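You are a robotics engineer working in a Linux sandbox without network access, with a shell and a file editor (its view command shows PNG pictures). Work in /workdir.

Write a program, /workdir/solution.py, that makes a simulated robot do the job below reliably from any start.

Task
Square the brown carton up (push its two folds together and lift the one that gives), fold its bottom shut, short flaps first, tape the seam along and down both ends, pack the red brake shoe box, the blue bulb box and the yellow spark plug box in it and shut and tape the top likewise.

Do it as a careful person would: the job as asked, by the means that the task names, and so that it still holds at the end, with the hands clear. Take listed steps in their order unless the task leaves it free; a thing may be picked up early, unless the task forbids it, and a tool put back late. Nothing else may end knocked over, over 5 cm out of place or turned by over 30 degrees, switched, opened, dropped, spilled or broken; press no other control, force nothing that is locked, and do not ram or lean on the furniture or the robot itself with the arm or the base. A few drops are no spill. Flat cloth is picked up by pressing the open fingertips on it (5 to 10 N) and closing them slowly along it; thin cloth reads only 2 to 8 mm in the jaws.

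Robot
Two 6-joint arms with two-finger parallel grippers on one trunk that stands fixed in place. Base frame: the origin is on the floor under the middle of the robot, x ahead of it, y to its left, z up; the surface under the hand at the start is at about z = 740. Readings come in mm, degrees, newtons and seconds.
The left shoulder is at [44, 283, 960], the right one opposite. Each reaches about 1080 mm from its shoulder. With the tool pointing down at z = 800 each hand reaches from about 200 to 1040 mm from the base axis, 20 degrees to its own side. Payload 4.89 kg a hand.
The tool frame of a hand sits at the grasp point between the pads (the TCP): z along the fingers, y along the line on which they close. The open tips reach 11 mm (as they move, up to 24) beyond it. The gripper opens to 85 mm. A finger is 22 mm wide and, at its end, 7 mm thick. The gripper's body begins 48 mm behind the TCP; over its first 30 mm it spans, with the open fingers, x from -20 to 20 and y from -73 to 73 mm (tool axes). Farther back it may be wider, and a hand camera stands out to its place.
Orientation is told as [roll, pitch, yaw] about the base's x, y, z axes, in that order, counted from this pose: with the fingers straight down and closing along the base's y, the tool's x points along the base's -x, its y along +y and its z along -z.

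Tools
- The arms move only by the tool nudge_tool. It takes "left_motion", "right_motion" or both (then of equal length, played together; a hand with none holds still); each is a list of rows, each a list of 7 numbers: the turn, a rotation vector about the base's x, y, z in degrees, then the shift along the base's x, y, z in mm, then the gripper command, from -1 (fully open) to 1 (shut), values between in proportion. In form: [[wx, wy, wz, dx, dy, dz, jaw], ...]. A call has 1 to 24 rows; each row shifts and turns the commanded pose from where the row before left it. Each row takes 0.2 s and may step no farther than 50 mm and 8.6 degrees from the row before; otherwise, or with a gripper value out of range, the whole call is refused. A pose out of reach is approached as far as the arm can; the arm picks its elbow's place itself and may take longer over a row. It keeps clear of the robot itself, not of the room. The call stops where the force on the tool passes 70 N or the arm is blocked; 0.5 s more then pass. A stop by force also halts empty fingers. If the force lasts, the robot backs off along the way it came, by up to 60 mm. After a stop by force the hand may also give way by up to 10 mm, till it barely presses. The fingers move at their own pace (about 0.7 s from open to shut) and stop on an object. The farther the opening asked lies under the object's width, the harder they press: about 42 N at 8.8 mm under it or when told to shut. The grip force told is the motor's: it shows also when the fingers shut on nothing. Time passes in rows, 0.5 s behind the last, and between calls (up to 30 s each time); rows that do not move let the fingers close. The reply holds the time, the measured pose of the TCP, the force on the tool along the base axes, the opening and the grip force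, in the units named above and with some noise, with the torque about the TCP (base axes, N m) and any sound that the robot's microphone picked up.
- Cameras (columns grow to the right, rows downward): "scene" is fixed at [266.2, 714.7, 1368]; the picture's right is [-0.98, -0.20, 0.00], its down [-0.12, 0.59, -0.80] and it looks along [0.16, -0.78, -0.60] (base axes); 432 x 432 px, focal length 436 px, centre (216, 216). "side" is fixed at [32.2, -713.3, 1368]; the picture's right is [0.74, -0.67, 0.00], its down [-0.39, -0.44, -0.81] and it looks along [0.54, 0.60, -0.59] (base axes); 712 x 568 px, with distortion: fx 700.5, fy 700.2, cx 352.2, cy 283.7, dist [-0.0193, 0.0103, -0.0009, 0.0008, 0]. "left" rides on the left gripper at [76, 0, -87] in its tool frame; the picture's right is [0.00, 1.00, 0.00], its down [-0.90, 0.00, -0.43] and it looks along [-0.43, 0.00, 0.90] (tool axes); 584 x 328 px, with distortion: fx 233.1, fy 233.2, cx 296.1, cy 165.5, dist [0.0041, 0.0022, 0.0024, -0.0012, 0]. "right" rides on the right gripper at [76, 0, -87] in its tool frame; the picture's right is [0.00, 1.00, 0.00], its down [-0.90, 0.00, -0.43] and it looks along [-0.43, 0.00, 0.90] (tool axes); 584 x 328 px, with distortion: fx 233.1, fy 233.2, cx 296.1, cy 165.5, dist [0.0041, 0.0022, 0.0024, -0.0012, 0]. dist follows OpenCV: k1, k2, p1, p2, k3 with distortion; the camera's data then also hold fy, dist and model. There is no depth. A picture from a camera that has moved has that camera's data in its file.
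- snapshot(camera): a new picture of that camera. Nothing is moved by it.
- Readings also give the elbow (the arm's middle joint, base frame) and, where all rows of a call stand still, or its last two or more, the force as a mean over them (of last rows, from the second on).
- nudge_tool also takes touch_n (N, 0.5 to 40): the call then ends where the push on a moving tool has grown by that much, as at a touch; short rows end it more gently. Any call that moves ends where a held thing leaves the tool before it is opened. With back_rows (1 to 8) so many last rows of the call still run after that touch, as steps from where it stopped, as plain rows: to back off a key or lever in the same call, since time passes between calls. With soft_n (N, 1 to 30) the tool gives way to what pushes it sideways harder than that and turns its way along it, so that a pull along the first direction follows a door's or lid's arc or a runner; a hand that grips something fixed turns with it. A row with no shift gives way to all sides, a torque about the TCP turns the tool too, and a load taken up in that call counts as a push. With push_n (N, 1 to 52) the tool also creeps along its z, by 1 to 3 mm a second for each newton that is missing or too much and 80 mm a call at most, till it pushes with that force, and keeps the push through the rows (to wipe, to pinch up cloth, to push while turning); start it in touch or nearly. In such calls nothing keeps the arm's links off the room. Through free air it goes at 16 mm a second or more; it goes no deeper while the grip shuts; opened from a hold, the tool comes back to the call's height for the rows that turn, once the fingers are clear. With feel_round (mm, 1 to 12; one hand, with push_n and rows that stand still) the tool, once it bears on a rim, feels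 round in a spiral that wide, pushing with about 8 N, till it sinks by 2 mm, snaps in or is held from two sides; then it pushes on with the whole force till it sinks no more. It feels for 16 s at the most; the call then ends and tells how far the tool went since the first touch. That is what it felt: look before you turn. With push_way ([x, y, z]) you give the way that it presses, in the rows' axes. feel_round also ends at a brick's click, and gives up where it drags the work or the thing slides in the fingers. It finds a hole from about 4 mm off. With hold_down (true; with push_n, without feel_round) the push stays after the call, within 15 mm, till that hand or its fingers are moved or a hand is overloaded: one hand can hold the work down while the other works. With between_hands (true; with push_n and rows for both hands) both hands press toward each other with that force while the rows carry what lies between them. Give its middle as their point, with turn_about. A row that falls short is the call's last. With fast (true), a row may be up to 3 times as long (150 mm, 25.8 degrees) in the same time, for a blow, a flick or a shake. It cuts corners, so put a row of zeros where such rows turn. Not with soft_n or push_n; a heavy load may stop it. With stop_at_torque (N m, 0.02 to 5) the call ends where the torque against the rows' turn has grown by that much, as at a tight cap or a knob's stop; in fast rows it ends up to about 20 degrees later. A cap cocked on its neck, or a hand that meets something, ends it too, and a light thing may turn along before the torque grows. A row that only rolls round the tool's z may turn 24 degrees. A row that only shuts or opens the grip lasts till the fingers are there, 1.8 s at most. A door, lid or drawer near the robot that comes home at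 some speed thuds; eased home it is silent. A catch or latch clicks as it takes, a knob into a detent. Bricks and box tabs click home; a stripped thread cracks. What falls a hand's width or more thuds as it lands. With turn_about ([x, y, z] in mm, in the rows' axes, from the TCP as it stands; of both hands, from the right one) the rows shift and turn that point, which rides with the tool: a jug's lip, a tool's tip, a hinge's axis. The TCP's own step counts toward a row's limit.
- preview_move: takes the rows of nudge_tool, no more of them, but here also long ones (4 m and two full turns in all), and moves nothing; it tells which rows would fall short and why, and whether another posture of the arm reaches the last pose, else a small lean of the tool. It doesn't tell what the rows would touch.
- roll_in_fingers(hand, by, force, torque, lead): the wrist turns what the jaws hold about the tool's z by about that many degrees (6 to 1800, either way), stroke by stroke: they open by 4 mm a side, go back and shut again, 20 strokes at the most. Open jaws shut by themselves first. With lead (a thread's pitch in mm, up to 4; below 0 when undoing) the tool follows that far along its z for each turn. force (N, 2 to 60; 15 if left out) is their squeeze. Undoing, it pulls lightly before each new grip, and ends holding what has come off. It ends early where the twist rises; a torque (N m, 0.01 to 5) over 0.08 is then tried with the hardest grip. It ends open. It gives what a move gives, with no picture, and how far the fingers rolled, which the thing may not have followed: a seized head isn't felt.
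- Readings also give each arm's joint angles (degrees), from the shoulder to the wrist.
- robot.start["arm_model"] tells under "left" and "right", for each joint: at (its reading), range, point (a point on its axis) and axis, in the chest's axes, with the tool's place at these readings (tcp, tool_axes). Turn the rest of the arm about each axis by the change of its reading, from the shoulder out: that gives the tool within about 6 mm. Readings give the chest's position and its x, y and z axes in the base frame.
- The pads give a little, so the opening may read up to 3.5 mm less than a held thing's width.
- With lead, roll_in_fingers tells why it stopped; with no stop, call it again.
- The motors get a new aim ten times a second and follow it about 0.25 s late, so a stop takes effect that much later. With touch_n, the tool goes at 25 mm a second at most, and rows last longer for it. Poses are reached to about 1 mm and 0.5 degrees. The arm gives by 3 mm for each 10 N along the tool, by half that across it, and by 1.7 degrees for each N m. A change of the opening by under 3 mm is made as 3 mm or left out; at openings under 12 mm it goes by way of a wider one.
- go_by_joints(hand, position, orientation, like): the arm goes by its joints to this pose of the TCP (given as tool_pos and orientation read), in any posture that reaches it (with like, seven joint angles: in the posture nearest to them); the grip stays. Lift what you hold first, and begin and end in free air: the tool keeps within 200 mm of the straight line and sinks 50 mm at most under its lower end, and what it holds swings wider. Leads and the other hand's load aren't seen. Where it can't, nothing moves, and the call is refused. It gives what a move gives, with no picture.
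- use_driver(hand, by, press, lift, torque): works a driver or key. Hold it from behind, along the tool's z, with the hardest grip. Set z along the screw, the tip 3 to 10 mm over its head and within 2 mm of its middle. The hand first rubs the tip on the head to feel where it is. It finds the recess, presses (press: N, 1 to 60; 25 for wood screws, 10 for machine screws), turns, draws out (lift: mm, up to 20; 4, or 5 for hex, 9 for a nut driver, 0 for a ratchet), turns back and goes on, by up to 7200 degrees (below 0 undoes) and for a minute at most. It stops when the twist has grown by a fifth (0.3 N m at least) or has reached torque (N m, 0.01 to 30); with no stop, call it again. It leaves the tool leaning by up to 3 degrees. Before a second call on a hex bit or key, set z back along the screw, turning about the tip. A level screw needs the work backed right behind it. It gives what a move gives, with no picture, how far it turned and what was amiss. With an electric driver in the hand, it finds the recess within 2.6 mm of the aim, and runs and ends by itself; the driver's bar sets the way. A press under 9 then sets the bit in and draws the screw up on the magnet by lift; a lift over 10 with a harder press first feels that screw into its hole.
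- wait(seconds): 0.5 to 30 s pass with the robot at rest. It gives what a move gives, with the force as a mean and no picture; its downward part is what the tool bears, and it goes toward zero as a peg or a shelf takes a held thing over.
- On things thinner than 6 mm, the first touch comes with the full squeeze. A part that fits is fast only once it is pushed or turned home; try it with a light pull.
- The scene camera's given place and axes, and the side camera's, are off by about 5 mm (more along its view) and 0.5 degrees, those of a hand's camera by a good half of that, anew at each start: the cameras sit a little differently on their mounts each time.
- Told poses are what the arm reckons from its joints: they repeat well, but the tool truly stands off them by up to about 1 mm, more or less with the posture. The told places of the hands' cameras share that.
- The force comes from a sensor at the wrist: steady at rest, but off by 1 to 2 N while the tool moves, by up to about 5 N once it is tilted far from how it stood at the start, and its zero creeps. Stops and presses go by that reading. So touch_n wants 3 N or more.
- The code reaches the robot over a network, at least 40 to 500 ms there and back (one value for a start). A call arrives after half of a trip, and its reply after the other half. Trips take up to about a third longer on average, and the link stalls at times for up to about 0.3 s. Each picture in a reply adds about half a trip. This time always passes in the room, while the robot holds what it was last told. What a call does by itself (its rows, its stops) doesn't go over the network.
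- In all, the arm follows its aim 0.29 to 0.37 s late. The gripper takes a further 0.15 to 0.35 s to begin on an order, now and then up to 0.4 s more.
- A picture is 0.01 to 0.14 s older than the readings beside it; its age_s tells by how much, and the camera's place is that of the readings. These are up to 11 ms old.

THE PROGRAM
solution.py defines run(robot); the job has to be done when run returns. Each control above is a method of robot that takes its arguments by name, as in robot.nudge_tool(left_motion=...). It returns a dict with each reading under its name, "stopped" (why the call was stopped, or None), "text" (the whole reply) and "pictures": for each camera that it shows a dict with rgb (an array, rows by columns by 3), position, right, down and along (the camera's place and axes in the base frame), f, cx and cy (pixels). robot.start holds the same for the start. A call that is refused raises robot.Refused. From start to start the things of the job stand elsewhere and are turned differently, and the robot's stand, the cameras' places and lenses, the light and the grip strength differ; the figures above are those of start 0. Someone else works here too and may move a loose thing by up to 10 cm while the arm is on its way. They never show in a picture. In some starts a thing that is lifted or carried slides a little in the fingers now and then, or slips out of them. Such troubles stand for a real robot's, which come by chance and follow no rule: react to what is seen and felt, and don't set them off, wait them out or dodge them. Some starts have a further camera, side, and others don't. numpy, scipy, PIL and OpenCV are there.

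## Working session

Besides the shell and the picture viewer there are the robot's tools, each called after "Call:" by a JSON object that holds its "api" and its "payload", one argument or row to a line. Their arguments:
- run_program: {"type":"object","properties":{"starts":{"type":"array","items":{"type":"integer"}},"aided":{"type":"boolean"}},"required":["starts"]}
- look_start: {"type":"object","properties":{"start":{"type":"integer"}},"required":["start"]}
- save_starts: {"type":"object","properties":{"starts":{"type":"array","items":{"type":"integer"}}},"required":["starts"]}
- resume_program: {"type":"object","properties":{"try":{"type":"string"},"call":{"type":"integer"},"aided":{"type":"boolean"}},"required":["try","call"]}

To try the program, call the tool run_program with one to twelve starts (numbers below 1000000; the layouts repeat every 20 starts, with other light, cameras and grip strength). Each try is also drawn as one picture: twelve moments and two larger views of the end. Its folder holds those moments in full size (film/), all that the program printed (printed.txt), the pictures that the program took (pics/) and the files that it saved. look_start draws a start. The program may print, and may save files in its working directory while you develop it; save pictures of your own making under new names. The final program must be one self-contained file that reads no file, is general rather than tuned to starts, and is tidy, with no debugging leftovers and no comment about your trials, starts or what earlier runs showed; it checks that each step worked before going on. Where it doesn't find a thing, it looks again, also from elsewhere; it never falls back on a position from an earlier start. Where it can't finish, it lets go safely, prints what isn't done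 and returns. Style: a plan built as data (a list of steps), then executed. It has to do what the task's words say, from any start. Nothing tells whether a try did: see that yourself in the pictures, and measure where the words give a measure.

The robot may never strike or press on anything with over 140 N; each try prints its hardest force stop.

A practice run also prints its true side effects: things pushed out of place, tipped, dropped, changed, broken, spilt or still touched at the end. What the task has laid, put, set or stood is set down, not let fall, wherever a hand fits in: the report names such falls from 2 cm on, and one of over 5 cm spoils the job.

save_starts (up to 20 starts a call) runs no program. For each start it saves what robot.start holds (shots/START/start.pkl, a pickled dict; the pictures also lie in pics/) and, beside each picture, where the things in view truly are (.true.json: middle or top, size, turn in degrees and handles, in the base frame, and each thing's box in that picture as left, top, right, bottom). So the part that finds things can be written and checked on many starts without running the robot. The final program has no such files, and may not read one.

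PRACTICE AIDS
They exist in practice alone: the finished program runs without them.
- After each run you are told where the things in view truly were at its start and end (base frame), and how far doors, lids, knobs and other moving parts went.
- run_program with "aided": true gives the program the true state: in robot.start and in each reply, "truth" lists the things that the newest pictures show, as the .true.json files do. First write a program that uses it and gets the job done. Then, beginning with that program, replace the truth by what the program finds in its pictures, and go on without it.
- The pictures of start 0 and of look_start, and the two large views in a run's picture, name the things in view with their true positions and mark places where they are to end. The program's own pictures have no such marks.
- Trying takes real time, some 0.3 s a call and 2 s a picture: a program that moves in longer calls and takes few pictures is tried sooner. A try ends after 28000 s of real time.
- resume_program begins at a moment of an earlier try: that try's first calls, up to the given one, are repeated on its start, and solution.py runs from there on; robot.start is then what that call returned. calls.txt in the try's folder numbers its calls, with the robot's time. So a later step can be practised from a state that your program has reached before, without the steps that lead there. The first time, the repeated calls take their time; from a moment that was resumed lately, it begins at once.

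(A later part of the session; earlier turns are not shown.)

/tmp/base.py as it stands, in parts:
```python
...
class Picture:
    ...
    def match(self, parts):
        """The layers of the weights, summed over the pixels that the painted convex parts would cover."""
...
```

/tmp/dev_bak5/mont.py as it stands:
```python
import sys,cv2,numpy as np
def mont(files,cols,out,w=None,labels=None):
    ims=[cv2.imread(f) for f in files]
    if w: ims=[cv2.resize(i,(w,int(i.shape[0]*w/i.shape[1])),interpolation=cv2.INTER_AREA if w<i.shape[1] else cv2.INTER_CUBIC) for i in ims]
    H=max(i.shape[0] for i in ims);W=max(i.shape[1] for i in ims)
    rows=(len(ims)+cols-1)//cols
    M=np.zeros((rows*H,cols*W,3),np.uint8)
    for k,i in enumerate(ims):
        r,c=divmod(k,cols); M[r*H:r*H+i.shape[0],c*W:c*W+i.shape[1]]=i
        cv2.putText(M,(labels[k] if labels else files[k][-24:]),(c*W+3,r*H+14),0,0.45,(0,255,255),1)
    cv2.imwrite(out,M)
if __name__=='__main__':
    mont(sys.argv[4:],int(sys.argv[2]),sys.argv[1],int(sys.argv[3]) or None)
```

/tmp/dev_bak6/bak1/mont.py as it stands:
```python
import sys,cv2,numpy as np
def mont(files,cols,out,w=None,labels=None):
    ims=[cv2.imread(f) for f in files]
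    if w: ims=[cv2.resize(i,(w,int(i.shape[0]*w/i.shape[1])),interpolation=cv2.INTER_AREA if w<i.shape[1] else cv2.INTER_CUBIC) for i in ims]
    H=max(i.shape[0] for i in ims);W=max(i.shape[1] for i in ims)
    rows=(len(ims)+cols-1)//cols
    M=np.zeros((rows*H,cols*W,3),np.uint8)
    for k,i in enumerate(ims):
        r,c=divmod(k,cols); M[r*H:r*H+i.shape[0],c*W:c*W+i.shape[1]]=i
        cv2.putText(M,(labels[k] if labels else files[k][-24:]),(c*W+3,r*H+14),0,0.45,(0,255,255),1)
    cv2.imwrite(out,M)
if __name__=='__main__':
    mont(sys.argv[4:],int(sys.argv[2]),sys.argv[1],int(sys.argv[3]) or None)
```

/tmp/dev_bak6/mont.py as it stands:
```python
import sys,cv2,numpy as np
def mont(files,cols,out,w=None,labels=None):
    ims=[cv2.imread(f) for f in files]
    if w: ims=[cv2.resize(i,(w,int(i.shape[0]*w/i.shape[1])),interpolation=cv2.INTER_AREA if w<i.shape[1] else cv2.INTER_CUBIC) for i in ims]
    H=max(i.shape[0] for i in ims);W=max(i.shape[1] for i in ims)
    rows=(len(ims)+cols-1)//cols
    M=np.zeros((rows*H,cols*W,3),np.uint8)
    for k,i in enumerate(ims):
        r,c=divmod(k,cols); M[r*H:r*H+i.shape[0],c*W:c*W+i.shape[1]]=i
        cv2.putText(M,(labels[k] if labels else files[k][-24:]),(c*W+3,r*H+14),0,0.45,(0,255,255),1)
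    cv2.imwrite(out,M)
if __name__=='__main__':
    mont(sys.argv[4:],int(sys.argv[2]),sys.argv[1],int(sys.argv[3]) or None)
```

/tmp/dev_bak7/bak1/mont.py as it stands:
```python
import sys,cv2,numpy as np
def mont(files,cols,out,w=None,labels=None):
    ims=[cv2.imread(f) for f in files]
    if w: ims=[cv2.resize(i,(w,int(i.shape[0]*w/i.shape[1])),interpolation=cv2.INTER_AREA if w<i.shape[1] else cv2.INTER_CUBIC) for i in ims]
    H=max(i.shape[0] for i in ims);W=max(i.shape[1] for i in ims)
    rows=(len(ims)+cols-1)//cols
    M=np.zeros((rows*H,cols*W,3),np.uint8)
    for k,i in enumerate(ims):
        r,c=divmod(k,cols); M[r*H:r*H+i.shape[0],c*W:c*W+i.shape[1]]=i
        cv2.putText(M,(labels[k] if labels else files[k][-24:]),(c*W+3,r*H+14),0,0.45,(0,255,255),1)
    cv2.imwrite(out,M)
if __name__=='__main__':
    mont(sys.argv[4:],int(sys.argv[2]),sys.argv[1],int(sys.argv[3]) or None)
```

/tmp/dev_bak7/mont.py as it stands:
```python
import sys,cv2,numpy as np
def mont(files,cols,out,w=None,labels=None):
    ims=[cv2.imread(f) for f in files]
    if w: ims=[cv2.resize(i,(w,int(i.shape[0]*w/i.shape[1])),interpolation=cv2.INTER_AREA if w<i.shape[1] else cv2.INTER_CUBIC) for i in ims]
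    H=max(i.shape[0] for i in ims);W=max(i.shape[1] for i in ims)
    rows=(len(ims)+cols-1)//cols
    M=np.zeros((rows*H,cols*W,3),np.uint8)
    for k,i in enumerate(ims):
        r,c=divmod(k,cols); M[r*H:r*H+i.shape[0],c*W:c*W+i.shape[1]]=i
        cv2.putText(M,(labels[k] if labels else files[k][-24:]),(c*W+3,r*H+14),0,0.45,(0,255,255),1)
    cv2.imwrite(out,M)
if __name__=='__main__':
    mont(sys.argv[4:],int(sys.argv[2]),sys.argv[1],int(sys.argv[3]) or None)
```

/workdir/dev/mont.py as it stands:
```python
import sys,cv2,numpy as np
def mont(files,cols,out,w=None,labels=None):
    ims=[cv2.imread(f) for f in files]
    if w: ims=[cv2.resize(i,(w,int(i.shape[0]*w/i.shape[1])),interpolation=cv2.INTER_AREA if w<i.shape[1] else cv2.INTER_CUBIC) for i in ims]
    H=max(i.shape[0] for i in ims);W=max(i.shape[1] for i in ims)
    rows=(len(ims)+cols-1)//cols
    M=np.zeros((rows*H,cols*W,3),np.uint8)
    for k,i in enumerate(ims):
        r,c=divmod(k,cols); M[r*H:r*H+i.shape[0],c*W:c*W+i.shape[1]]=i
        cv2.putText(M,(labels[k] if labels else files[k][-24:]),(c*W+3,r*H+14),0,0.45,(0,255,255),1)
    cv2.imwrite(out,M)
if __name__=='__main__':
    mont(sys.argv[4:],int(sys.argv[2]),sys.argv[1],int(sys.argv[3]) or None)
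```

```bash
cd /workdir; ls runs/067_start83 | tr '\n' ' ' | cut -c1-1500; cd runs/067_start83; python3 ../../dev/mont.py /tmp/m.png 3 500 c135r.png c147r.png c218r.png c277r.png c364r.png c376r.png c408r.png c170r.png c241r.png; grep -h "gun in hand" ../0[56]*/log.txt | grep -v "g0 30" | cut -c1-100 | awk '{k=$0; sub(/^\[[0-9]+ [0-9]+s\] /,"",k); print k}' | wc -l
```

```text
c004l.json c004l.png c005r.json c005r.png c008l.json c008l.png c009r.json c009r.png c014l.json c014l.png c015r.json c015r.png c018l.json c018l.png c019r.json c019r.png c024l.json c024l.png c025r.json c025r.png c042l.json c042l.png c043r.json c043r.png c045l.json c045l.png c046r.json c046r.png c051l.json c051l.png c052r.json c052r.png c060l.json c060l.png c061r.json c061r.png c064l.json c064l.png c065r.json c065r.png c073l.json c073l.png c074r.json c074r.png c078l.json c078l.png c079r.json c079r.png c087l.json c087l.png c088r.json c088r.png c093l.json c093l.png c094r.json c094r.png c103l.json c103l.png c104r.json c104r.png c107l.json c107l.png c108r.json c108r.png c118l.json c118l.png c119r.json c119r.png c120r.json c120r.png c124r.json c124r.png c131r.json c131r.png c135r.json c135r.png c147r.json c147r.png c170r.json c170r.png c176r.json c176r.png c179l.json c179l.png c180r.json c180r.png c191l.json c191l.png c192r.json c192r.png c193r.json c193r.png c196r.json c196r.png c203r.json c203r.png c207r.json c207r.png c218r.json c218r.png c241r.json c241r.png c247r.json c247r.png c250l.json c250l.png c251r.json c251r.png c253l.json c253l.png c254r.json c254r.png c265l.json c265l.png c266r.json c266r.png c267r.json c267r.png c270r.json c270r.png c277r.json c277r.png c283r.json c283r.png c290r.json c290r.png c295r.json c295r.png c299l.json c299l.png c300r.json c300r.png c310l.json c310l.png c311r.json c311r.png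 c312r.json c312r.png c314r.json c314r.png c321r.json c321r.png c325r.jso
264
```

View /tmp/m.png

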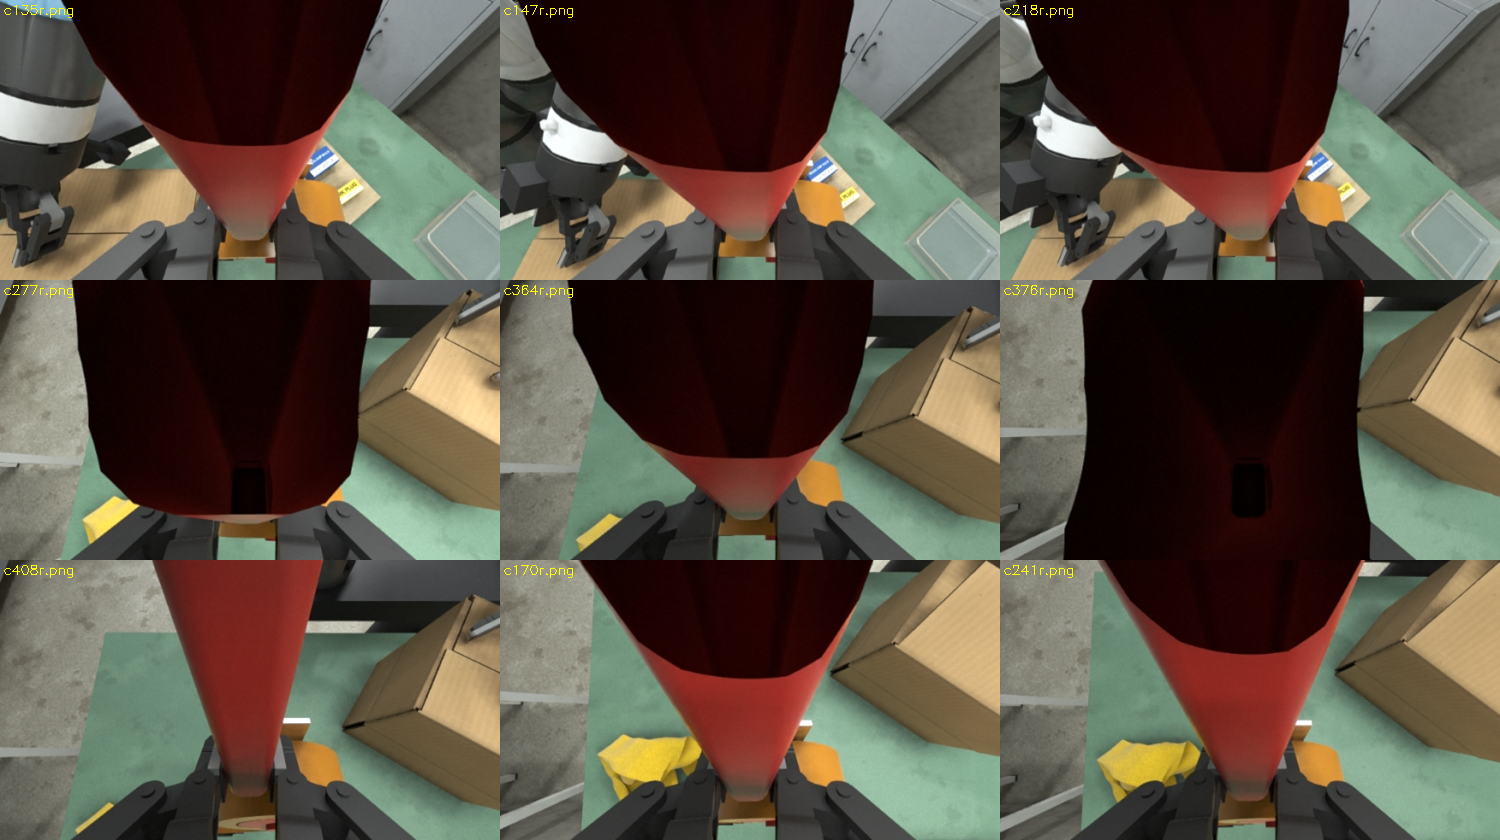

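```bash
cd /workdir; for f in runs/0{52,55,58,63,67}*/log.txt; do awk -v f=$(echo $f | cut -d/ -f2) '/touch right 0.0/{t=1} /gun in hand/{ if(p && t) {print f, $0}; p=0} /fit tape gun \(0,\)/{p=1; t=0}' $f; done | sed 's/gun in hand//' | sort -k8,8n -s | cut -c1-110 | awk '$8<30 || NR%6==0'
```

```text
067_start83 [364 674s]  [-12.0, -15.0, 0.0] g0 0 N 20.7 true [-5.5, -12.3, -1.6] w 22.0
067_start83 [408 756s]  [1.5, -13.1, 2.5] g0 0 N 20.7 true [1.9, -12.0, 2.4] w 22.0
067_start83 [649 1198s]  [-12.0, -15.0, 0.0] g0 0 N 20.6 true [-7.4, -13.1, -1.8] w 22.0
067_start91 [452 859s]  [0.1, -14.0, -2.6] g0 0 N 38.0 true [0.5, -11.2, -2.1] w 22.0
067_start83 [321 597s]  [-12.0, -15.0, 0.0] g0 2 N 20.8 true [-5.6, -12.4, -2.1] w 22.0
067_start97 [351 669s]  [-0.2, -11.5, -3.6] g0 2 N 34.6 true [-0.2, -10.0, -3.3] w 21.8
067_start91 [171 348s]  [-0.2, -11.7, -3.6] g0 4 N 38.4 true [0.0, -10.9, -3.1] w 22.0
067_start97 [114 250s]  [-0.1, -11.2, -3.3] g0 4 N 34.6 true [-0.1, -10.7, -2.6] w 21.8
067_start83 [277 518s]  [-12.0, -15.0, 0.0] g0 6 N 20.6 true [-6.7, -12.7, -4.1] w 22.0
067_start91 [128 274s]  [0.0, -0.0, 0.0] g0 6 N 37.9 true [0.3, -10.3, -2.7] w 22.0
063_start56 [114 292s]  [-4.7, -9.6, -1.7] g0 8 N 20.1 true [-4.2, -10.9, -0.6] w 22.1
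063_start56 [347 738s]  [0.0, 0.0, 0.0] g0 8 N 19.1 true [1.6, -9.0, 1.4] w 22.1
067_start83 [203 401s]  [-4.8, -10.1, -1.8] g0 8 N 21.1 true [-4.3, -10.3, -1.0] w 22.0
067_start83 [131 289s]  [-4.6, -9.7, -1.9] g0 10 N 20.8 true [-3.8, -9.8, -0.9] w 22.0
058_start40 [349 713s]  [0.0, 0.0, 0.0] g0 16 N 24.8 true [0.1, -8.2, 0.7] w 22.0
058_start40 [108 255s]  [0.0, -0.0, 0.0] g0 18 N 24.0 true [1.0, -7.0, -0.1] w 22.0
058_start46 [296 523s]  [0.0, 0.0, 0.0] g0 18 N 27.9 true [-0.1, -6.3, -1.5] w 22.1
063_start66 [385 913s]  [0.0, 0.0, 0.0] g0 18 N 35.2 true [-0.3, -6.8, -2.3] w 22.1
058_start46 [110 236s]  [0.0, 0.0, 0.0] g0 20 N 28.4 true [-0.6, -4.3, -1.2] w 22.1
058_start46 [204 380s]  [0.0, -0.0, 0.0] g0 20 N 28.4 true [-0.4, -5.1, -0.3] w 22.1
063_start61 [134 312s]  [0.0, 0.0, 0.0] g0 20 N 44.2 true [-0.1, -4.1, -1.2] w 22.1
063_start61 [387 784s]  [0.0, 0.0, 0.0] g0 20 N 44.2 true [0.3, -5.9, -1.2] w 22.1
063_start66 [113 311s]  [0.0, 0.0, 0.0] g0 20 N 35.4 true [-0.5, -6.1, -0.2] w 22.1
058_start46 [535 934s]  [0.0, 0.0, 0.0] g0 24 N 28.4 true [-0.8, -3.5, -1.0] w 22.1
058_start53 [356 685s]  [0.0, 0.0, 0.0] g0 24 N 21.7 true [-0.4, -5.7, -0.5] w 22.0
058_start53 [114 247s]  [0.0, 0.0, 0.0] g0 26 N 21.7 true [-0.6, -4.4, -0.2] w 22.0
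063_start58 [362 812s]  [0.0, 0.0, 0.0] g0 26 N 25.5 true [-0.9, -2.6, 0.9] w 21.9
063_start58 [123 314s]  [0.0, -0.0, 0.0] g0 28 N 25.6 true [-0.1, -3.3, 1.0] w 21.9
058_start45 [386 832s]  [0.0, -0.0, 0.0] g0 30 N 32.6 true [0.9, -1.1, 0.6] w 22.1
058_start52 [208 418s]  [0.0, 0.0, 0.0] g0 30 N 42.0 true [1.6, -3.6, 1.9] w 22.0
063_start82 [196 418s]  [0.0, 0.0, 0.0] g0 30 N 43.9 true [1.5, -3.0, 1.2] w 22.0
067_start84 [127 301s]  [0.0, 0.0, 0.0] g0 30 N 40.0 true [1.3, -1.0, 1.8] w 22.0
067_start94 [125 277s]  [0.0, 0.0, 0.0] g0 30 N 35.3 true [0.4, -1.8, 0.8] w 22.1
```

```bash
cd /workdir; grep "gun in hand \[-12.0, -15" runs/0[56]*/log.txt | grep -v 067_start83 | cut -c6-140; echo; for d in 058_start40 063_start61 063_start66 063_start56 067_start97 067_start91; do echo $d $(grep "fit tape gun (0,)" runs/$d/log.txt | sed 's/.*(0,) (\([0-9]*\),.*/\1/' | tr '\n' ' '); done; echo;  sed -n '/== 5/,/== 6/p' runs/067_start91/log.txt | grep -v "    roller" | grep -v "fit tape gun ([123]" | cut -c1-170 | head -20; echo; sed -n '/^\[147 /,/^\[165 /p' runs/067_start83/log.txt | cut -c1-170
```

```text
067_start87/log.txt:[416 947s] gun in hand [-12.0, -15.0, 0.0] g0 30 N 35.6 true [-12.7, -6.4, -1.2] w 22.1
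067_start91/log.txt:[132 281s] gun in hand [-12.0, -15.0, 0.0] g0 6 N 38.5 true [-3.1, -11.7, -3.4] w 22.0

058_start40 344 343 333 334 323
063_start61 346 345 345 345 346
063_start66 334 333 324 325 326
063_start56 333 330 323 323 310
067_start97 278 277 267 267 255
067_start91 295 294 282 282 271 271 259

[104 232s] == 5 tape the bottom wall 458 {'nudge_tool': 269, 'snapshot': 84, 'wait': 31}
[107 237s]   fit carton (90,-180,[88,88,53,53,0,0,0,0]) (417, -227, 56) q0.95 n18010 err [-1.4, 3.4] 0.3
[107 237s]   fit carton (90,-180,[90,90,90,90,0,0,0,0]) (415, -230, 55) q0.97 n15559 err [-2.5, 0.4] -0.5
[114 250s] held [-0.4, 0.4, -3.7]
[117 253s]   fit carton (90,-180,[90,90,90,90,0,0,0,0]) (417, -228, 58) q0.89 n27353 err [1.9, 0.4] 0.2
[121 260s]   fit tape gun (0,) (294, -560, -1) q0.85 n7038 err [-1.7, -0.0] -0.0
[123 264s]   touch right 0.0 [0.5, -0.1, -0.8] 
[128 274s] gun in hand [0.0, -0.0, 0.0] g0 6 N 37.9 true [0.3, -10.3, -2.7] w 22.0
[132 281s] gun in hand [-12.0, -15.0, 0.0] g0 6 N 38.5 true [-3.1, -11.7, -3.4] w 22.0
[132 281s] TROUBLE tape (0,) the gun has turned in the fingers
[133 281s] t132 [343.0, -180.0, 876.0] -122.0 90  bw92 lw88 rw88 bbf90 lbf90 rbf90 fbf90 btf1 rtf0 ftf0
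[135 285s]   touch right 0.0 [-2.5, -3.4, -4.8] 
[139 292s] gun in hand [-3.8, -13.5, -4.4] g0 6 N 38.1 true [-3.3, -12.2, -3.5] w 22.0
[142 301s]   touch right 17.5 [0.5, 0.0, -4.5] stopped in row 5 (right hand): the force on the tool changed
[145 305s]   fit tape gun (0,) (282, -561, -1) q0.85 n6975 err [-1.2, -1.1] 0.3
[147 310s]   touch left 0.0 [-0.8, -1.1, 1.5] 
[150 312s]   fit carton (90,-180,[88,88,53,53,0,0,0,0]) (415, -224, -120) q0.95 n12406 err [-0.3, 3.7] 0.6
[150 312s]   fit carton (90,-180,[90,90,90,90,0,0,0,0]) (414, -226, -121) q0.97 n11080 err [-1.4, 1.7] 0.4
[157 325s] held [0.2, 0.4, -3.9]
[160 328s]   fit carton (90,-180,[90,90,90,90,0,0,0,0]) (415, -227, 59) q0.84 n27384 err [2.4, -0.9] -0.9

[147 313s] gun in hand [-12.0, -15.0, 0.0] g0 10 N 20.8 true [-5.0, -11.1, -1.7] w 22.0
[148 315s]     roller [-113.7, -1.7, 31.9] F [-0.3, 0.5, -5.5] M [-0.11, -0.21, -0.01] w 22.0 L [0.3, 2.2, 23.9] None
[149 316s]     roller [-114.7, -1.5, 31.4] F [-0.1, 0.4, -5.3] M [-0.08, -0.19, -0.04] w 22.0 L [1.7, 1.6, 24.2] None
[150 319s]     roller [-115.2, -0.6, 11.4] F [-0.3, 0.6, -5.3] M [-0.13, -0.17, -0.01] w 22.0 L [1.3, 1.5, 24.3] None
[150 319s]   touch right 19.8 [0.7, -0.1, -5.3] stopped in row 9 (right hand): the force on the tool changed
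[151 320s]     roller [-116.2, -1.7, 10.9] F [-0.8, -0.0, -5.5] M [-0.08, -0.21, 0.02] w 22.0 L [1.4, 1.9, 24.2] None
[152 321s]     roller [-116.9, -1.1, 10.7] F [-0.7, 0.0, -4.1] M [-0.1, -0.08, 0.0] w 22.0 L [1.6, 2.0, 24.0] None
[153 322s]     roller [-118.5, -1.5, 10.1] F [-1.6, 0.3, -1.7] M [-0.06, 0.09, 0.02] w 22.0 L [1.4, 1.9, 24.1] None
[154 323s]     roller [-120.0, -0.3, 8.9] F [-2.8, 0.5, -1.6] M [-0.07, 0.33, 0.05] w 22.0 L [1.0, 2.4, 24.0] None
[155 324s]     roller [-120.8, 0.3, 7.8] F [-3.4, 0.6, -1.7] M [-0.08, 0.37, 0.07] w 22.0 L [1.6, 1.7, 23.9] None
[156 325s]     roller [-121.1, 0.0, 7.1] F [-3.3, 0.8, -1.1] M [-0.08, 0.47, 0.05] w 22.0 L [1.5, 2.0, 24.0] None
[157 326s]     roller [-121.3, 0.4, 7.1] F [-2.8, 0.5, 1.4] M [-0.11, 0.52, 0.03] w 22.0 L [1.6, 2.1, 24.2] None
[158 328s]     roller [-103.0, 0.9, 8.4] F [-1.7, 0.2, 5.1] M [-0.08, 0.61, 0.02] w 23.6 L [1.3, 2.2, 24.2] None
[159 330s]     roller [-81.5, 2.1, 8.3] F [-1.9, -0.1, 4.8] M [0.02, 0.48, 0.05] w 23.6 L [1.4, 2.2, 24.1] None
[160 331s]     roller [-82.5, 2.8, 9.7] F [-1.2, 0.4, -0.4] M [-0.06, 0.1, 0.02] w 22.4 L [1.2, 1.2, 0.4] None
[161 333s]     roller [-83.6, 3.5, 9.8] F [-0.7, 0.7, 1.2] M [-0.08, 0.16, 0.0] w 22.4 L [1.0, 0.9, -0.8] None
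[162 334s]     roller [-83.5, 3.2, 9.9] F [-0.5, 0.2, 2.2] M [0.0, 0.11, -0.01] w 22.4 L [0.5, 1.5, -1.3] None
[163 336s]     roller [-61.7, 1.3, 8.0] F [-1.9, -0.5, 7.4] M [-0.03, 0.56, 0.11] w 22.8 L [0.7, 1.3, -1.1] None
[164 338s]     roller [-55.6, -0.4, 28.3] F [0.1, 1.2, -4.0] M [0.04, -0.1, -0.09] w 22.0 L [0.4, 1.4, -1.3] snap
[164 338s] TROUBLE tape (0,) no tape is heard coming off the roll
[165 338s] t164 [342.0, -197.0, 876.0] -124.0 90  bw92 lw88 rw88 bbf72 lbf90 rbf90 fbf46 ltf0 rtf0 ftf0
```

```bash
cd /workdir; for n in 87 94; do echo == $n; sed -n '/== 12/,/TROUBLE/p' runs/067_start$n/log.txt | grep -v "fit tape gun ([123]" | cut -c1-170; grep -A1 "TROUBLE tape (1" runs/067_start$n/log.txt | tail -1; done
```

```text
== 87
[335 780s] == 12 tape the top wall 1616 {'nudge_tool': 1193, 'snapshot': 235, 'wait': 81}
[338 788s]   fit carton (90,0,[90,90,90,90,71,71,53,53]) (430, -54, -124) q0.86 n16273 err [-0.2, 4.9] 0.5
[338 788s]   fit carton (90,0,[90,90,90,90,90,90,90,90]) (428, -56, -125) q0.95 n14793 err [-2.7, 2.9] 0.1
[345 805s] held [0.5, 1.2, -4.8]
[348 808s]   fit carton (90,0,[90,90,90,90,90,90,90,90]) (431, -58, 55) q0.88 n27631 err [0.8, 0.4] 0.1
[351 816s]   fit tape gun (0,) (443, -517, 6) q0.88 n6294 err [1.8, 2.1] 0.6
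[353 822s]   touch right 0.0 [-1.9, -0.2, 0.0] 
[357 830s] gun in hand [0.0, 0.0, 0.0] g0 30 N 35.9 true [0.2, -2.1, 0.8] w 22.1
[360 838s] gun in hand [0.0, 0.0, 0.0] g0 30 N 35.8 true [-0.1, -1.7, 0.7] w 22.1
[361 841s]     roller [-152.2, -0.3, -56.1] F [-3.6, 0.4, -5.0] M [-0.05, -0.21, 0.43] w 22.1 L [2.2, 1.0, 24.7] None
[362 842s]     roller [-152.1, -0.2, -56.0] F [-3.5, 0.8, -4.7] M [-0.03, -0.2, 0.41] w 22.1 L [2.1, 1.4, 24.8] None
[363 845s]     roller [-135.0, 0.3, -55.9] F [-5.2, -0.4, -4.8] M [0.03, -0.03, 0.46] w 22.1 L [1.7, 1.4, 24.7] None
[363 845s]   touch right 21.1 [2.6, 4.5, -4.8] stopped in row 9 (right hand): the force on the tool changed
[364 847s]     roller [-134.8, -0.6, -56.7] F [-7.1, 0.5, -4.3] M [0.05, 0.3, 0.49] w 22.1 L [1.9, 1.6, 24.7] None
[365 848s]     roller [-133.6, -0.4, -56.4] F [-9.1, -0.5, -3.5] M [0.13, 0.51, 0.6] w 22.1 L [2.0, 1.9, 25.0] rip
[366 849s]     roller [-132.6, 0.3, -56.9] F [-9.0, -0.2, -3.5] M [0.19, 0.62, 0.54] w 22.1 L [2.0, 1.5, 25.1] None
[367 851s]     roller [-131.8, -0.4, -57.4] F [-9.1, 0.5, -4.3] M [0.05, 0.71, 0.49] w 22.1 L [2.2, 1.6, 24.8] None
[368 852s]     roller [-131.1, -0.3, -57.3] F [-10.2, -0.1, -5.2] M [0.07, 0.77, 0.6] w 22.4 L [2.0, 1.9, 24.9] None
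[369 854s]     roller [-130.7, -0.1, -40.0] F [-9.9, 0.0, -5.1] M [-0.0, 0.74, 0.56] w 22.4 L [2.1, 1.7, 24.7] snap, rip
[370 856s]     roller [-130.7, 0.0, -22.3] F [-9.0, 0.0, -5.2] M [-0.01, 0.78, 0.46] w 22.4 L [2.2, 1.5, 25.1] rip
[371 858s]     roller [-130.7, -0.2, -5.4] F [-9.1, -0.5, -5.0] M [0.09, 0.78, 0.48] w 22.4 L [2.4, 1.6, 24.8] rip
[371 858s] rolled [-131.0, -0.0, -40.0] [-131.0, -0.0, -5.0] 4
[373 860s] gun in hand [0.0, 0.0, 0.0] g0 30 N 36.6 true [-0.2, -2.1, 0.3] w 22.1
[374 863s]     roller [-114.8, -0.6, 31.7] F [-3.7, -0.4, -5.9] M [-0.14, -0.27, 0.45] w 22.1 L [1.3, 1.3, 24.7] None
[375 864s]     roller [-114.8, -1.0, 31.5] F [-3.8, -0.5, -6.0] M [-0.14, -0.26, 0.45] w 22.1 L [2.0, 1.4, 25.0] None
[376 867s]     roller [-114.6, -0.6, 13.8] F [-3.6, -0.7, -3.9] M [-0.07, -0.22, 0.45] w 22.1 L [2.2, 1.3, 25.1] rip
[376 867s]   touch right 22.2 [1.5, 3.4, -3.9] stopped in row 8 (right hand): the force on the tool changed
[377 868s]     roller [-117.5, -0.5, 13.7] F [-4.2, -0.5, -4.6] M [0.02, -0.33, 0.49] w 22.1 L [2.6, 1.2, 25.0] None
[378 870s]     roller [-118.2, 0.0, 13.4] F [-4.2, -0.3, -3.7] M [0.01, -0.15, 0.42] w 22.1 L [2.1, 1.6, 24.9] None
[379 871s]     roller [-119.2, -0.1, 13.1] F [-4.7, -0.5, -0.8] M [-0.01, 0.04, 0.44] w 22.1 L [1.9, 1.5, 24.9] None
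[380 872s]     roller [-120.5, -0.3, 12.4] F [-5.3, -0.1, 0.3] M [0.02, 0.21, 0.44] w 22.1 L [2.5, 1.4, 25.1] None
[381 874s]     roller [-100.2, -0.4, 13.7] F [-5.5, 0.1, 1.9] M [-0.13, 0.12, 0.55] w 22.1 L [1.9, 1.7, 25.0] None
[382 876s]     roller [-80.9, -0.3, 13.5] F [-5.1, -0.2, 1.5] M [-0.09, 0.12, 0.5] w 22.1 L [1.9, 1.5, 25.4] rip
[383 878s]     roller [-81.0, -0.5, 13.7] F [-3.9, 0.1, -4.9] M [-0.17, -0.26, 0.46] w 22.1 L [1.0, 0.2, 0.9] None
[384 880s]     roller [-81.4, -0.9, 13.8] F [-4.1, -0.1, -6.2] M [-0.22, -0.3, 0.48] w 22.1 L [1.1, 0.7, 1.3] None
[385 882s]     roller [-81.4, -1.0, 13.9] F [-3.1, -0.5, -5.4] M [-0.05, -0.26, 0.37] w 22.1 L [1.1, 0.7, 1.5] None
[386 884s]     roller [-60.3, 0.1, 13.7] F [-4.8, -0.5, 1.9] M [-0.02, 0.13, 0.46] w 22.1 L [1.1, 0.7, 1.6] rip
[387 886s]     roller [-41.5, 0.5, 13.8] F [-4.2, 0.1, 2.1] M [-0.12, 0.22, 0.41] w 22.1 L [1.1, 0.8, 1.7] rip
[388 888s]     roller [-21.9, 0.3, 13.8] F [-4.6, -0.2, 1.4] M [-0.11, 0.16, 0.45] w 22.1 L [1.2, 0.4, 1.6] rip
[389 890s]     roller [-2.0, 0.0, 13.7] F [-4.2, -0.3, 2.3] M [-0.08, 0.2, 0.4] w 22.1 L [1.2, 0.6, 1.8] rip
[390 891s]     roller [17.4, -0.5, 13.7] F [-3.7, -0.5, 2.5] M [-0.15, 0.27, 0.34] w 22.1 L [1.2, 0.7, 1.6] rip
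[391 893s]     roller [36.8, 0.1, 13.6] F [-4.7, -0.7, 2.2] M [-0.03, 0.14, 0.44] w 22.1 L [1.0, 0.6, 1.6] rip
[392 895s]     roller [56.2, -0.3, 13.6] F [-4.4, -0.6, 2.4] M [-0.02, 0.13, 0.43] w 22.1 L [1.2, 0.7, 1.6] rip
[393 897s]     roller [76.4, -0.0, 13.4] F [-4.1, -0.1, 2.4] M [-0.06, 0.18, 0.39] w 22.1 L [1.3, 0.6, 1.7] rip
[394 901s]     roller [76.9, -0.1, 13.4] F [-3.8, -0.6, 2.7] M [-0.02, 0.12, 0.39] w 22.1 L [0.6, 0.8, 0.5] None
[395 903s]     roller [76.9, -0.2, 13.4] F [-4.0, -0.4, 2.6] M [-0.03, 0.09, 0.39] w 22.1 L [0.5, 0.3, 1.2] None
[396 906s]     roller [76.9, -0.2, 13.4] F [-4.1, -0.6, 1.8] M [0.02, 0.13, 0.37] w 22.1 L [3.6, -1.4, 22.8] None
[396 906s] held [0.7, 0.4, -5.4]
[397 908s]     roller [95.5, -0.1, 13.5] F [-4.9, -0.4, 2.6] M [0.06, 0.12, 0.46] w 22.1 L [3.7, -1.2, 23.1] rip
[398 910s]     roller [116.9, -0.6, 13.5] F [-4.8, -0.1, -2.0] M [-0.1, -0.1, 0.52] w 22.1 L [3.6, -1.5, 22.6] rip
[398 910s] rolled [-100.0, -0.0, 14.0] [117.0, -1.0, 14.0] 12
[400 913s] gun in hand [-3.3, -3.0, -2.3] g0 30 N 35.5 true [-2.8, -3.0, 0.1] w 22.1
[401 916s]     roller [152.0, -1.4, -7.8] F [-3.9, 3.5, -3.3] M [-0.35, -0.34, 0.7] w 22.1 L [4.1, -3.0, 24.8] None
[402 917s]     roller [152.1, -1.4, -8.0] F [-3.4, 3.6, -3.8] M [-0.38, -0.29, 0.67] w 22.1 L [4.3, -1.9, 24.3] None
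[403 920s]     roller [137.4, -1.2, -8.2] F [-2.5, -0.3, -6.9] M [-0.2, -0.29, 0.41] w 22.1 L [4.3, -1.9, 24.5] None
[403 920s]   touch right 24.1 [1.2, 2.2, -6.9] stopped in row 7 (right hand): the force on the tool changed
[404 921s]     roller [137.4, 0.7, -6.4] F [-0.7, -1.2, -7.7] M [-0.27, -0.52, 0.45] w 22.1 L [4.2, -2.3, 24.5] None
[405 922s]     roller [136.8, 0.1, -8.0] F [4.7, -0.9, -6.6] M [-0.24, -0.89, 0.35] w 22.4 L [4.0, -2.2, 24.2] None
[406 924s]     roller [136.0, 1.5, -25.1] F [5.2, -1.4, -6.2] M [-0.19, -0.93, 0.32] w 22.4 L [3.3, -2.0, 24.2] None
[407 926s]     roller [135.7, 0.9, -41.2] F [4.1, -1.0, -6.4] M [-0.23, -0.79, 0.29] w 22.4 L [3.5, -2.2, 24.4] None
[408 927s]     roller [135.7, 0.8, -58.6] F [4.5, -0.7, -5.9] M [-0.15, -0.9, 0.33] w 22.4 L [3.3, -1.7, 24.3] None
[409 929s]     roller [149.0, 0.8, -55.4] F [-6.3, 2.6, -7.2] M [-0.35, -0.23, 0.57] w 22.1 L [3.7, -1.8, 24.3] None
[409 929s] TROUBLE tape (1,) no tape is heard coming off the roll
[410 929s] t409 [503.0, -106.0, 792.0] -125.0 90  bw91 lw89 bbf90 lbf90 rbf90 fbf90 btf90 ltf90 rtf90 ftf90
== 94
[347 679s] == 12 tape the top wall 1445 {'nudge_tool': 1071, 'snapshot': 195, 'wait': 70}
[350 685s]   fit carton (90,0,[90,90,90,90,71,71,53,53]) (454, -216, -125) q0.83 n15436 err [0.1, 4.9] 0.2
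[350 685s]   fit carton (90,0,[90,90,90,90,90,90,90,90]) (451, -217, -125) q0.93 n14201 err [-3.3, 3.4] -0.1
[357 699s] held [0.5, 0.2, -4.8]
[360 702s]   fit carton (90,0,[90,90,90,90,90,90,90,90]) (454, -222, 55) q0.87 n27422 err [0.3, -1.2] 0.3
[363 708s]   fit tape gun (0,) (352, -618, 8) q0.85 n5991 err [0.5, 2.2] 0.1
[365 712s]   touch right 0.0 [-0.4, -0.6, 0.9] 
[369 720s] gun in hand [0.0, -0.0, 0.0] g0 30 N 36.0 true [0.8, -1.2, 0.9] w 22.1
[373 728s] gun in hand [-7.7, -4.5, -1.5] g0 30 N 36.0 true [-6.7, -5.3, 0.1] w 22.1
[374 730s]     roller [-153.8, 0.4, -55.6] F [-0.2, 2.0, -2.9] M [0.06, -0.13, 0.03] w 22.1 L [-2.4, -1.5, 22.6] None
[375 731s]     roller [-153.2, -0.1, -55.4] F [-0.1, 1.6, -3.3] M [0.05, -0.12, 0.02] w 22.1 L [-2.3, -1.5, 22.5] None
[376 734s]     roller [-136.5, 0.9, -56.3] F [-0.7, 1.8, -3.2] M [0.03, -0.08, 0.04] w 22.1 L [-2.3, -1.8, 22.6] rip
[376 734s]   touch right 22.1 [1.9, -0.5, -3.2] stopped in row 9 (right hand): the force on the tool changed
[377 735s]     roller [-136.2, -0.0, -55.5] F [-4.0, 2.2, -3.6] M [-0.01, 0.64, 0.03] w 22.1 L [-2.4, -1.5, 22.6] None
[378 736s]     roller [-135.1, 0.5, -55.6] F [-5.4, 2.2, -3.4] M [0.03, 0.68, 0.16] w 22.1 L [-2.6, -1.3, 22.8] None
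[379 737s]     roller [-134.2, 0.8, -55.9] F [-5.6, 2.3, -3.5] M [0.02, 0.82, 0.1] w 22.1 L [-2.2, -1.3, 22.4] None
[380 738s]     roller [-133.4, 0.4, -56.2] F [-6.3, 2.3, -3.3] M [0.02, 0.99, 0.09] w 22.1 L [-2.4, -1.3, 22.7] None
[381 739s]     roller [-133.3, -0.3, -39.2] F [-6.3, 1.7, -4.4] M [0.02, 0.97, 0.1] w 22.4 L [-2.0, -1.4, 22.8] snap, rip
[382 741s]     roller [-133.2, -0.2, -21.3] F [-6.6, 2.1, -4.0] M [0.03, 1.0, 0.12] w 22.4 L [-1.9, -1.2, 22.9] rip
[383 742s]     roller [-133.4, -0.1, -4.1] F [-5.9, 1.6, -4.2] M [-0.01, 0.98, 0.05] w 22.4 L [-1.8, -1.4, 22.8] rip
[383 742s] rolled [-133.0, -0.0, -39.0] [-133.0, -0.0, -4.0] 4
[385 744s] gun in hand [-7.7, -4.5, -1.5] g0 30 N 35.4 true [-7.6, -5.2, -0.1] w 22.1
[386 746s]     roller [-113.8, -0.8, 32.3] F [-0.9, 1.3, -2.9] M [0.09, -0.3, 0.12] w 22.1 L [-2.9, -1.6, 22.7] None
[387 748s]     roller [-114.6, -1.3, 32.1] F [-0.7, 1.5, -3.0] M [0.08, -0.29, 0.12] w 22.1 L [-2.7, -1.7, 22.4] None
[388 750s]     roller [-114.5, -1.2, 12.8] F [-0.6, 1.4, -1.6] M [0.19, -0.29, 0.13] w 22.1 L [-2.3, -1.8, 22.9] rip
[388 750s]   touch right 21.2 [1.5, -0.3, -1.6] stopped in row 9 (right hand): the force on the tool changed
[389 751s]     roller [-116.6, 0.1, 13.3] F [-0.7, 1.5, -3.0] M [0.08, -0.31, 0.13] w 22.1 L [-2.0, -1.4, 22.9] None
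[390 752s]     roller [-117.2, 0.2, 12.5] F [0.0, 1.2, -0.6] M [0.14, -0.27, 0.09] w 22.1 L [-1.9, -0.9, 22.4] None
[391 753s]     roller [-117.7, 0.7, 12.4] F [0.3, 0.8, 3.4] M [0.14, -0.21, 0.1] w 22.1 L [-2.2, -1.3, 22.4] None
[392 755s]     roller [-100.2, 0.7, 12.3] F [-1.5, 1.1, 3.4] M [0.07, 0.09, 0.14] w 22.1 L [-2.1, -1.2, 22.2] rip
[393 756s]     roller [-80.9, 0.5, 12.3] F [-1.7, 1.2, 3.3] M [0.03, 0.07, 0.17] w 22.1 L [-2.1, -1.1, 22.1] rip
[394 758s]     roller [-81.1, 0.3, 12.6] F [-0.9, 1.2, -2.4] M [0.13, -0.31, 0.14] w 22.1 L [-3.3, -0.7, 0.9] None
[395 759s]     roller [-81.3, 0.3, 12.7] F [-0.7, 1.6, -2.9] M [0.1, -0.32, 0.15] w 22.1 L [-2.8, -0.6, 0.5] None
[396 761s]     roller [-80.7, 0.5, 12.7] F [-0.7, 1.1, -3.0] M [0.14, -0.32, 0.13] w 22.1 L [-2.7, -0.4, 0.7] None
[397 763s]     roller [-60.6, 1.2, 12.6] F [-1.6, 1.3, 4.0] M [0.09, 0.04, 0.15] w 22.1 L [-3.1, -0.7, 1.1] rip
[398 764s]     roller [-40.5, 1.0, 12.2] F [-1.2, 1.6, 4.8] M [0.03, 0.03, 0.16] w 22.1 L [-3.0, -0.8, 1.0] rip
[399 766s]     roller [-20.4, 1.2, 12.5] F [-1.7, 1.5, 4.3] M [0.12, 0.04, 0.16] w 22.1 L [-2.8, -0.7, 0.7] rip
[400 768s]     roller [-1.3, 1.8, 12.5] F [-1.9, 1.5, 4.5] M [0.02, 0.13, 0.17] w 22.1 L [-2.9, -0.7, 0.9] None
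[401 769s]     roller [18.3, 1.1, 12.6] F [-1.7, 1.6, 5.3] M [0.1, 0.15, 0.13] w 22.1 L [-3.0, -0.8, 1.1] rip
[402 771s]     roller [37.4, 1.0, 12.5] F [-1.6, 1.7, 5.0] M [0.07, 0.17, 0.13] w 22.1 L [-3.0, -0.6, 1.3] rip
[403 772s]     roller [57.3, 1.3, 12.3] F [-1.9, 1.3, 4.8] M [0.1, 0.07, 0.19] w 22.1 L [-2.8, -0.9, 1.2] rip
[404 774s]     roller [77.2, 1.3, 12.6] F [-1.4, 1.6, 4.7] M [0.07, 0.14, 0.12] w 22.1 L [-3.0, -1.0, 1.1] rip
[405 777s]     roller [77.8, 1.2, 12.5] F [-1.2, 1.7, 4.6] M [0.03, 0.08, 0.13] w 22.1 L [-0.0, -0.6, 0.2] None
[406 779s]     roller [77.8, 1.1, 12.5] F [-0.9, 1.7, 4.7] M [0.06, 0.11, 0.09] w 22.1 L [-0.2, -0.3, 0.5] None
[407 781s]     roller [77.7, 1.1, 12.5] F [-1.2, 1.6, 3.5] M [0.11, 0.11, 0.1] w 22.1 L [-0.4, -2.9, 23.6] None
[407 781s] held [0.1, 0.7, -5.5]
[408 783s]     roller [96.3, 0.7, 12.6] F [-1.9, 1.7, 5.3] M [0.13, 0.11, 0.16] w 22.1 L [-0.3, -3.1, 23.6] rip
[409 784s]     roller [116.3, 0.6, 12.3] F [-1.4, 1.5, 3.3] M [-0.02, 0.07, 0.14] w 22.1 L [-0.6, -3.0, 23.2] rip
[409 784s] rolled [-100.0, 1.0, 12.0] [116.0, 1.0, 12.0] 12
[411 788s] gun in hand [-3.0, 18.7, -10.9] g0 30 N 35.9 true [-8.0, -5.3, -0.2] w 22.1
[412 790s]     roller [154.5, 0.5, -9.7] F [5.3, 2.4, -2.2] M [0.24, -1.01, 0.19] w 22.1 L [-0.8, -3.2, 24.0] None
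[413 791s]     roller [154.4, 0.4, -9.8] F [4.9, 2.1, -1.8] M [0.32, -1.03, 0.17] w 22.1 L [-0.7, -3.0, 23.9] None
[414 792s]     roller [153.4, 0.1, -11.2] F [-0.6, 1.9, -2.0] M [0.33, -0.52, 0.21] w 22.1 L [-0.4, -2.9, 23.2] None
[414 792s]   touch right 37.3 [1.9, -0.6, -2.0] stopped in row 3 (right hand): the force on the tool changed
[415 793s]     roller [153.6, 1.3, -9.3] F [4.7, 1.7, -2.8] M [0.26, -1.28, 0.32] w 22.1 L [-1.0, -3.3, 23.8] None
[416 794s]     roller [151.9, 1.1, -10.2] F [9.5, 1.9, -1.5] M [0.24, -1.53, 0.22] w 22.4 L [-1.2, -3.0, 23.6] None
[417 795s]     roller [150.0, 0.8, -9.7] F [9.3, 1.7, -1.5] M [0.22, -1.55, 0.25] w 22.8 L [-1.5, -2.9, 23.9] None
[418 797s]     roller [149.4, 1.3, -27.1] F [8.2, 2.4, -1.1] M [0.3, -1.53, 0.26] w 22.8 L [-1.6, -3.5, 24.2] None
[419 798s]     roller [148.6, 0.7, -43.8] F [8.6, 1.6, -1.7] M [0.28, -1.52, 0.19] w 23.1 L [-1.0, -2.6, 23.7] None
[420 800s]     roller [148.5, 0.8, -60.1] F [8.4, 2.0, -0.9] M [0.31, -1.51, 0.25] w 23.1 L [-1.3, -3.1, 24.0] None
[421 801s]     roller [150.1, 0.1, -57.3] F [0.3, 1.9, -2.2] M [0.29, -0.64, 0.24] w 22.8 L [-1.2, -3.4, 24.0] None
[421 801s] TROUBLE tape (1,) no tape is heard coming off the roll
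[422 801s] t421 [526.0, -269.0, 792.0] -125.0 90  bw91 lw89 rw89 bbf90 lbf90 fbf90 btf90 ltf90 rtf90 ftf90
```

```bash
cd /workdir; cat dev/t_hold.py; cat dev/ld.py; grep "gun in hand" runs/0[56]*/log.txt | grep "true \[" | python3 -c "
import sys,re
for l in sys.stdin:
    m=re.match(r'runs/(.*)/log.txt:\[(\d+) .*hand (\[.*?\]) g0.*true (\[.*?\])',l); e,t=eval(m[3]),eval(m[4])
    if t[0]<-4.9 or t[0]>4 or abs(e[0]-t[0])>3 or abs(t[1])>14: print(m[1],m[2],e,t)
"
```

```text
import glob,json,sys
exec(open('dev/ld.py').read())
np.set_printoptions(precision=1,suppress=True,linewidth=200)
def data(pat):
  for d in sorted(sum([glob.glob(p) for p in pat],[])):
    for f in sorted(glob.glob(d+'/c*r.json')):
        j=json.load(open(f)); r=j['read']
        if not 18<r['right_grip_width']<23: continue
        t=[t for t in j['truth'] or [] if t['name']=='red tape gun']
        if not t: continue
        t=t[0]; tool=pose(r['right_tool_pos'],Rotation.from_euler('xyz',r['right_orientation'],degrees=True).as_matrix()@DOWN)
        Q=place(inv(tool),[t['centre'],t['handles'][0]]); g=GUN_HOLD
        model=lambda p:pose(g[:3,3]+(p[1],0,p[2]),rot(Y,p[0])@g[:3,:3])
        x=optimize.least_squares(lambda p:(place(inv(model(p)),[(93.3,17.2,0),(0,0,0)])-Q).ravel(),[0,0,0]).x
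        yield f[5:-5],P(f[:-5]),tool,model(x),x
if __name__=='__main__':
    E=[]
    for f,p,tool,true,x in data(sys.argv[1:]):
        h=seen_hold(p,tool)
        if h is None: print(f,"g%.0f"%(30-x[0]),x[1:],"NONE <<<"); continue
        e=(place(true@inv(h),ROLLER)-ROLLER)[[0,2]]; E.append(e)
        print(f,'g%.0f'%(30-x[0]),x[1:],e,'<<<' if abs(e[0])>9 or abs(e[1])>6 else '')
    print(np.mean(E,0),np.std(E,0))
import sys,json,pickle,time,glob; exec(open('/tmp/base.py').read())
def L(p):
    d=json.load(open(p+'.json')); d={k:(np.array(v) if k in('position','right','down','along','dist') else v) for k,v in d.items()}; d['rgb']=cv2.imread(p+'.png')[:,:,::-1].copy()
    d['hidden']=[]; h=d.get('hand')
    if h in HANDS and 'read' in d:
        r=d['read']; T=pose(r[h+'_tool_pos'],Rotation.from_euler('xyz',r[h+'_orientation'],degrees=True).as_matrix()@DOWN); w=r[h+'_grip_width']; H=hand_parts(w)
        if h=='left' and r[h+'_finger_force']>10:
            k=min(BOX_SIZES,key=lambda k:abs(BOX_SIZES[k][1]-w)); H+=[place(inv(box_grip(k,BOX_SIZES[k])),centred(BOX_SIZES[k]))]
        d['hidden']=[place(T,x) for x in H]
    return d
def P(p,tint=None,mount=None):
    d=L(p); q=Picture(d,np.array(d['tint']) if tint is None else tint,np.array(d['mount']) if mount is None else mount); q.d=d; q.T={t['name'].replace('brown carton ',''):t for t in d['truth'] or []}; return q
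COL={'table':(0,160,0),'card':(200,150,90),'wood':(240,220,170),'tape':(255,120,0),'red':(255,0,0),'blue':(0,0,255),'yellow':(255,255,0),'grey':(70,70,70),'white':(255,255,255)}
def hueimg(p): return np.uint8(sum(p.hues[k][...,None]*np.array(c) for k,c in COL.items()).clip(0,255))
def draw(p,parts,col=(255,0,255),img=None,k=1):
    img=cv2.resize(p.rgb,None,fx=k,fy=k,interpolation=cv2.INTER_CUBIC) if img is None else img
    for _,pts in parts: cv2.polylines(img,[cv2.convexHull(np.int32(np.clip(((p.project(pts)+.5)*k-.5)*16,-1e5,1e5)))],True,col,1,cv2.LINE_AA,4)
    return img
def show(ims,cols=2):
    ims=list(ims)
    while len(ims)%cols: ims.append(0*ims[0])
    cv2.imwrite('/tmp/m.png',np.vstack([np.hstack(ims[r:r+cols]) for r in range(0,len(ims),cols)])[:,:,::-1])Traceback (most recent call last):
  File "<string>", line 4, in <module>
    m=re.match(r'runs/(.*)/log.txt:\[(\d+) .*hand (\[.*?\]) g0.*true (\[.*?\])',l); e,t=eval(m[3]),eval(m[4])
                                                                                             ~^^^
TypeError: 'NoneType' object is not subscriptable
```

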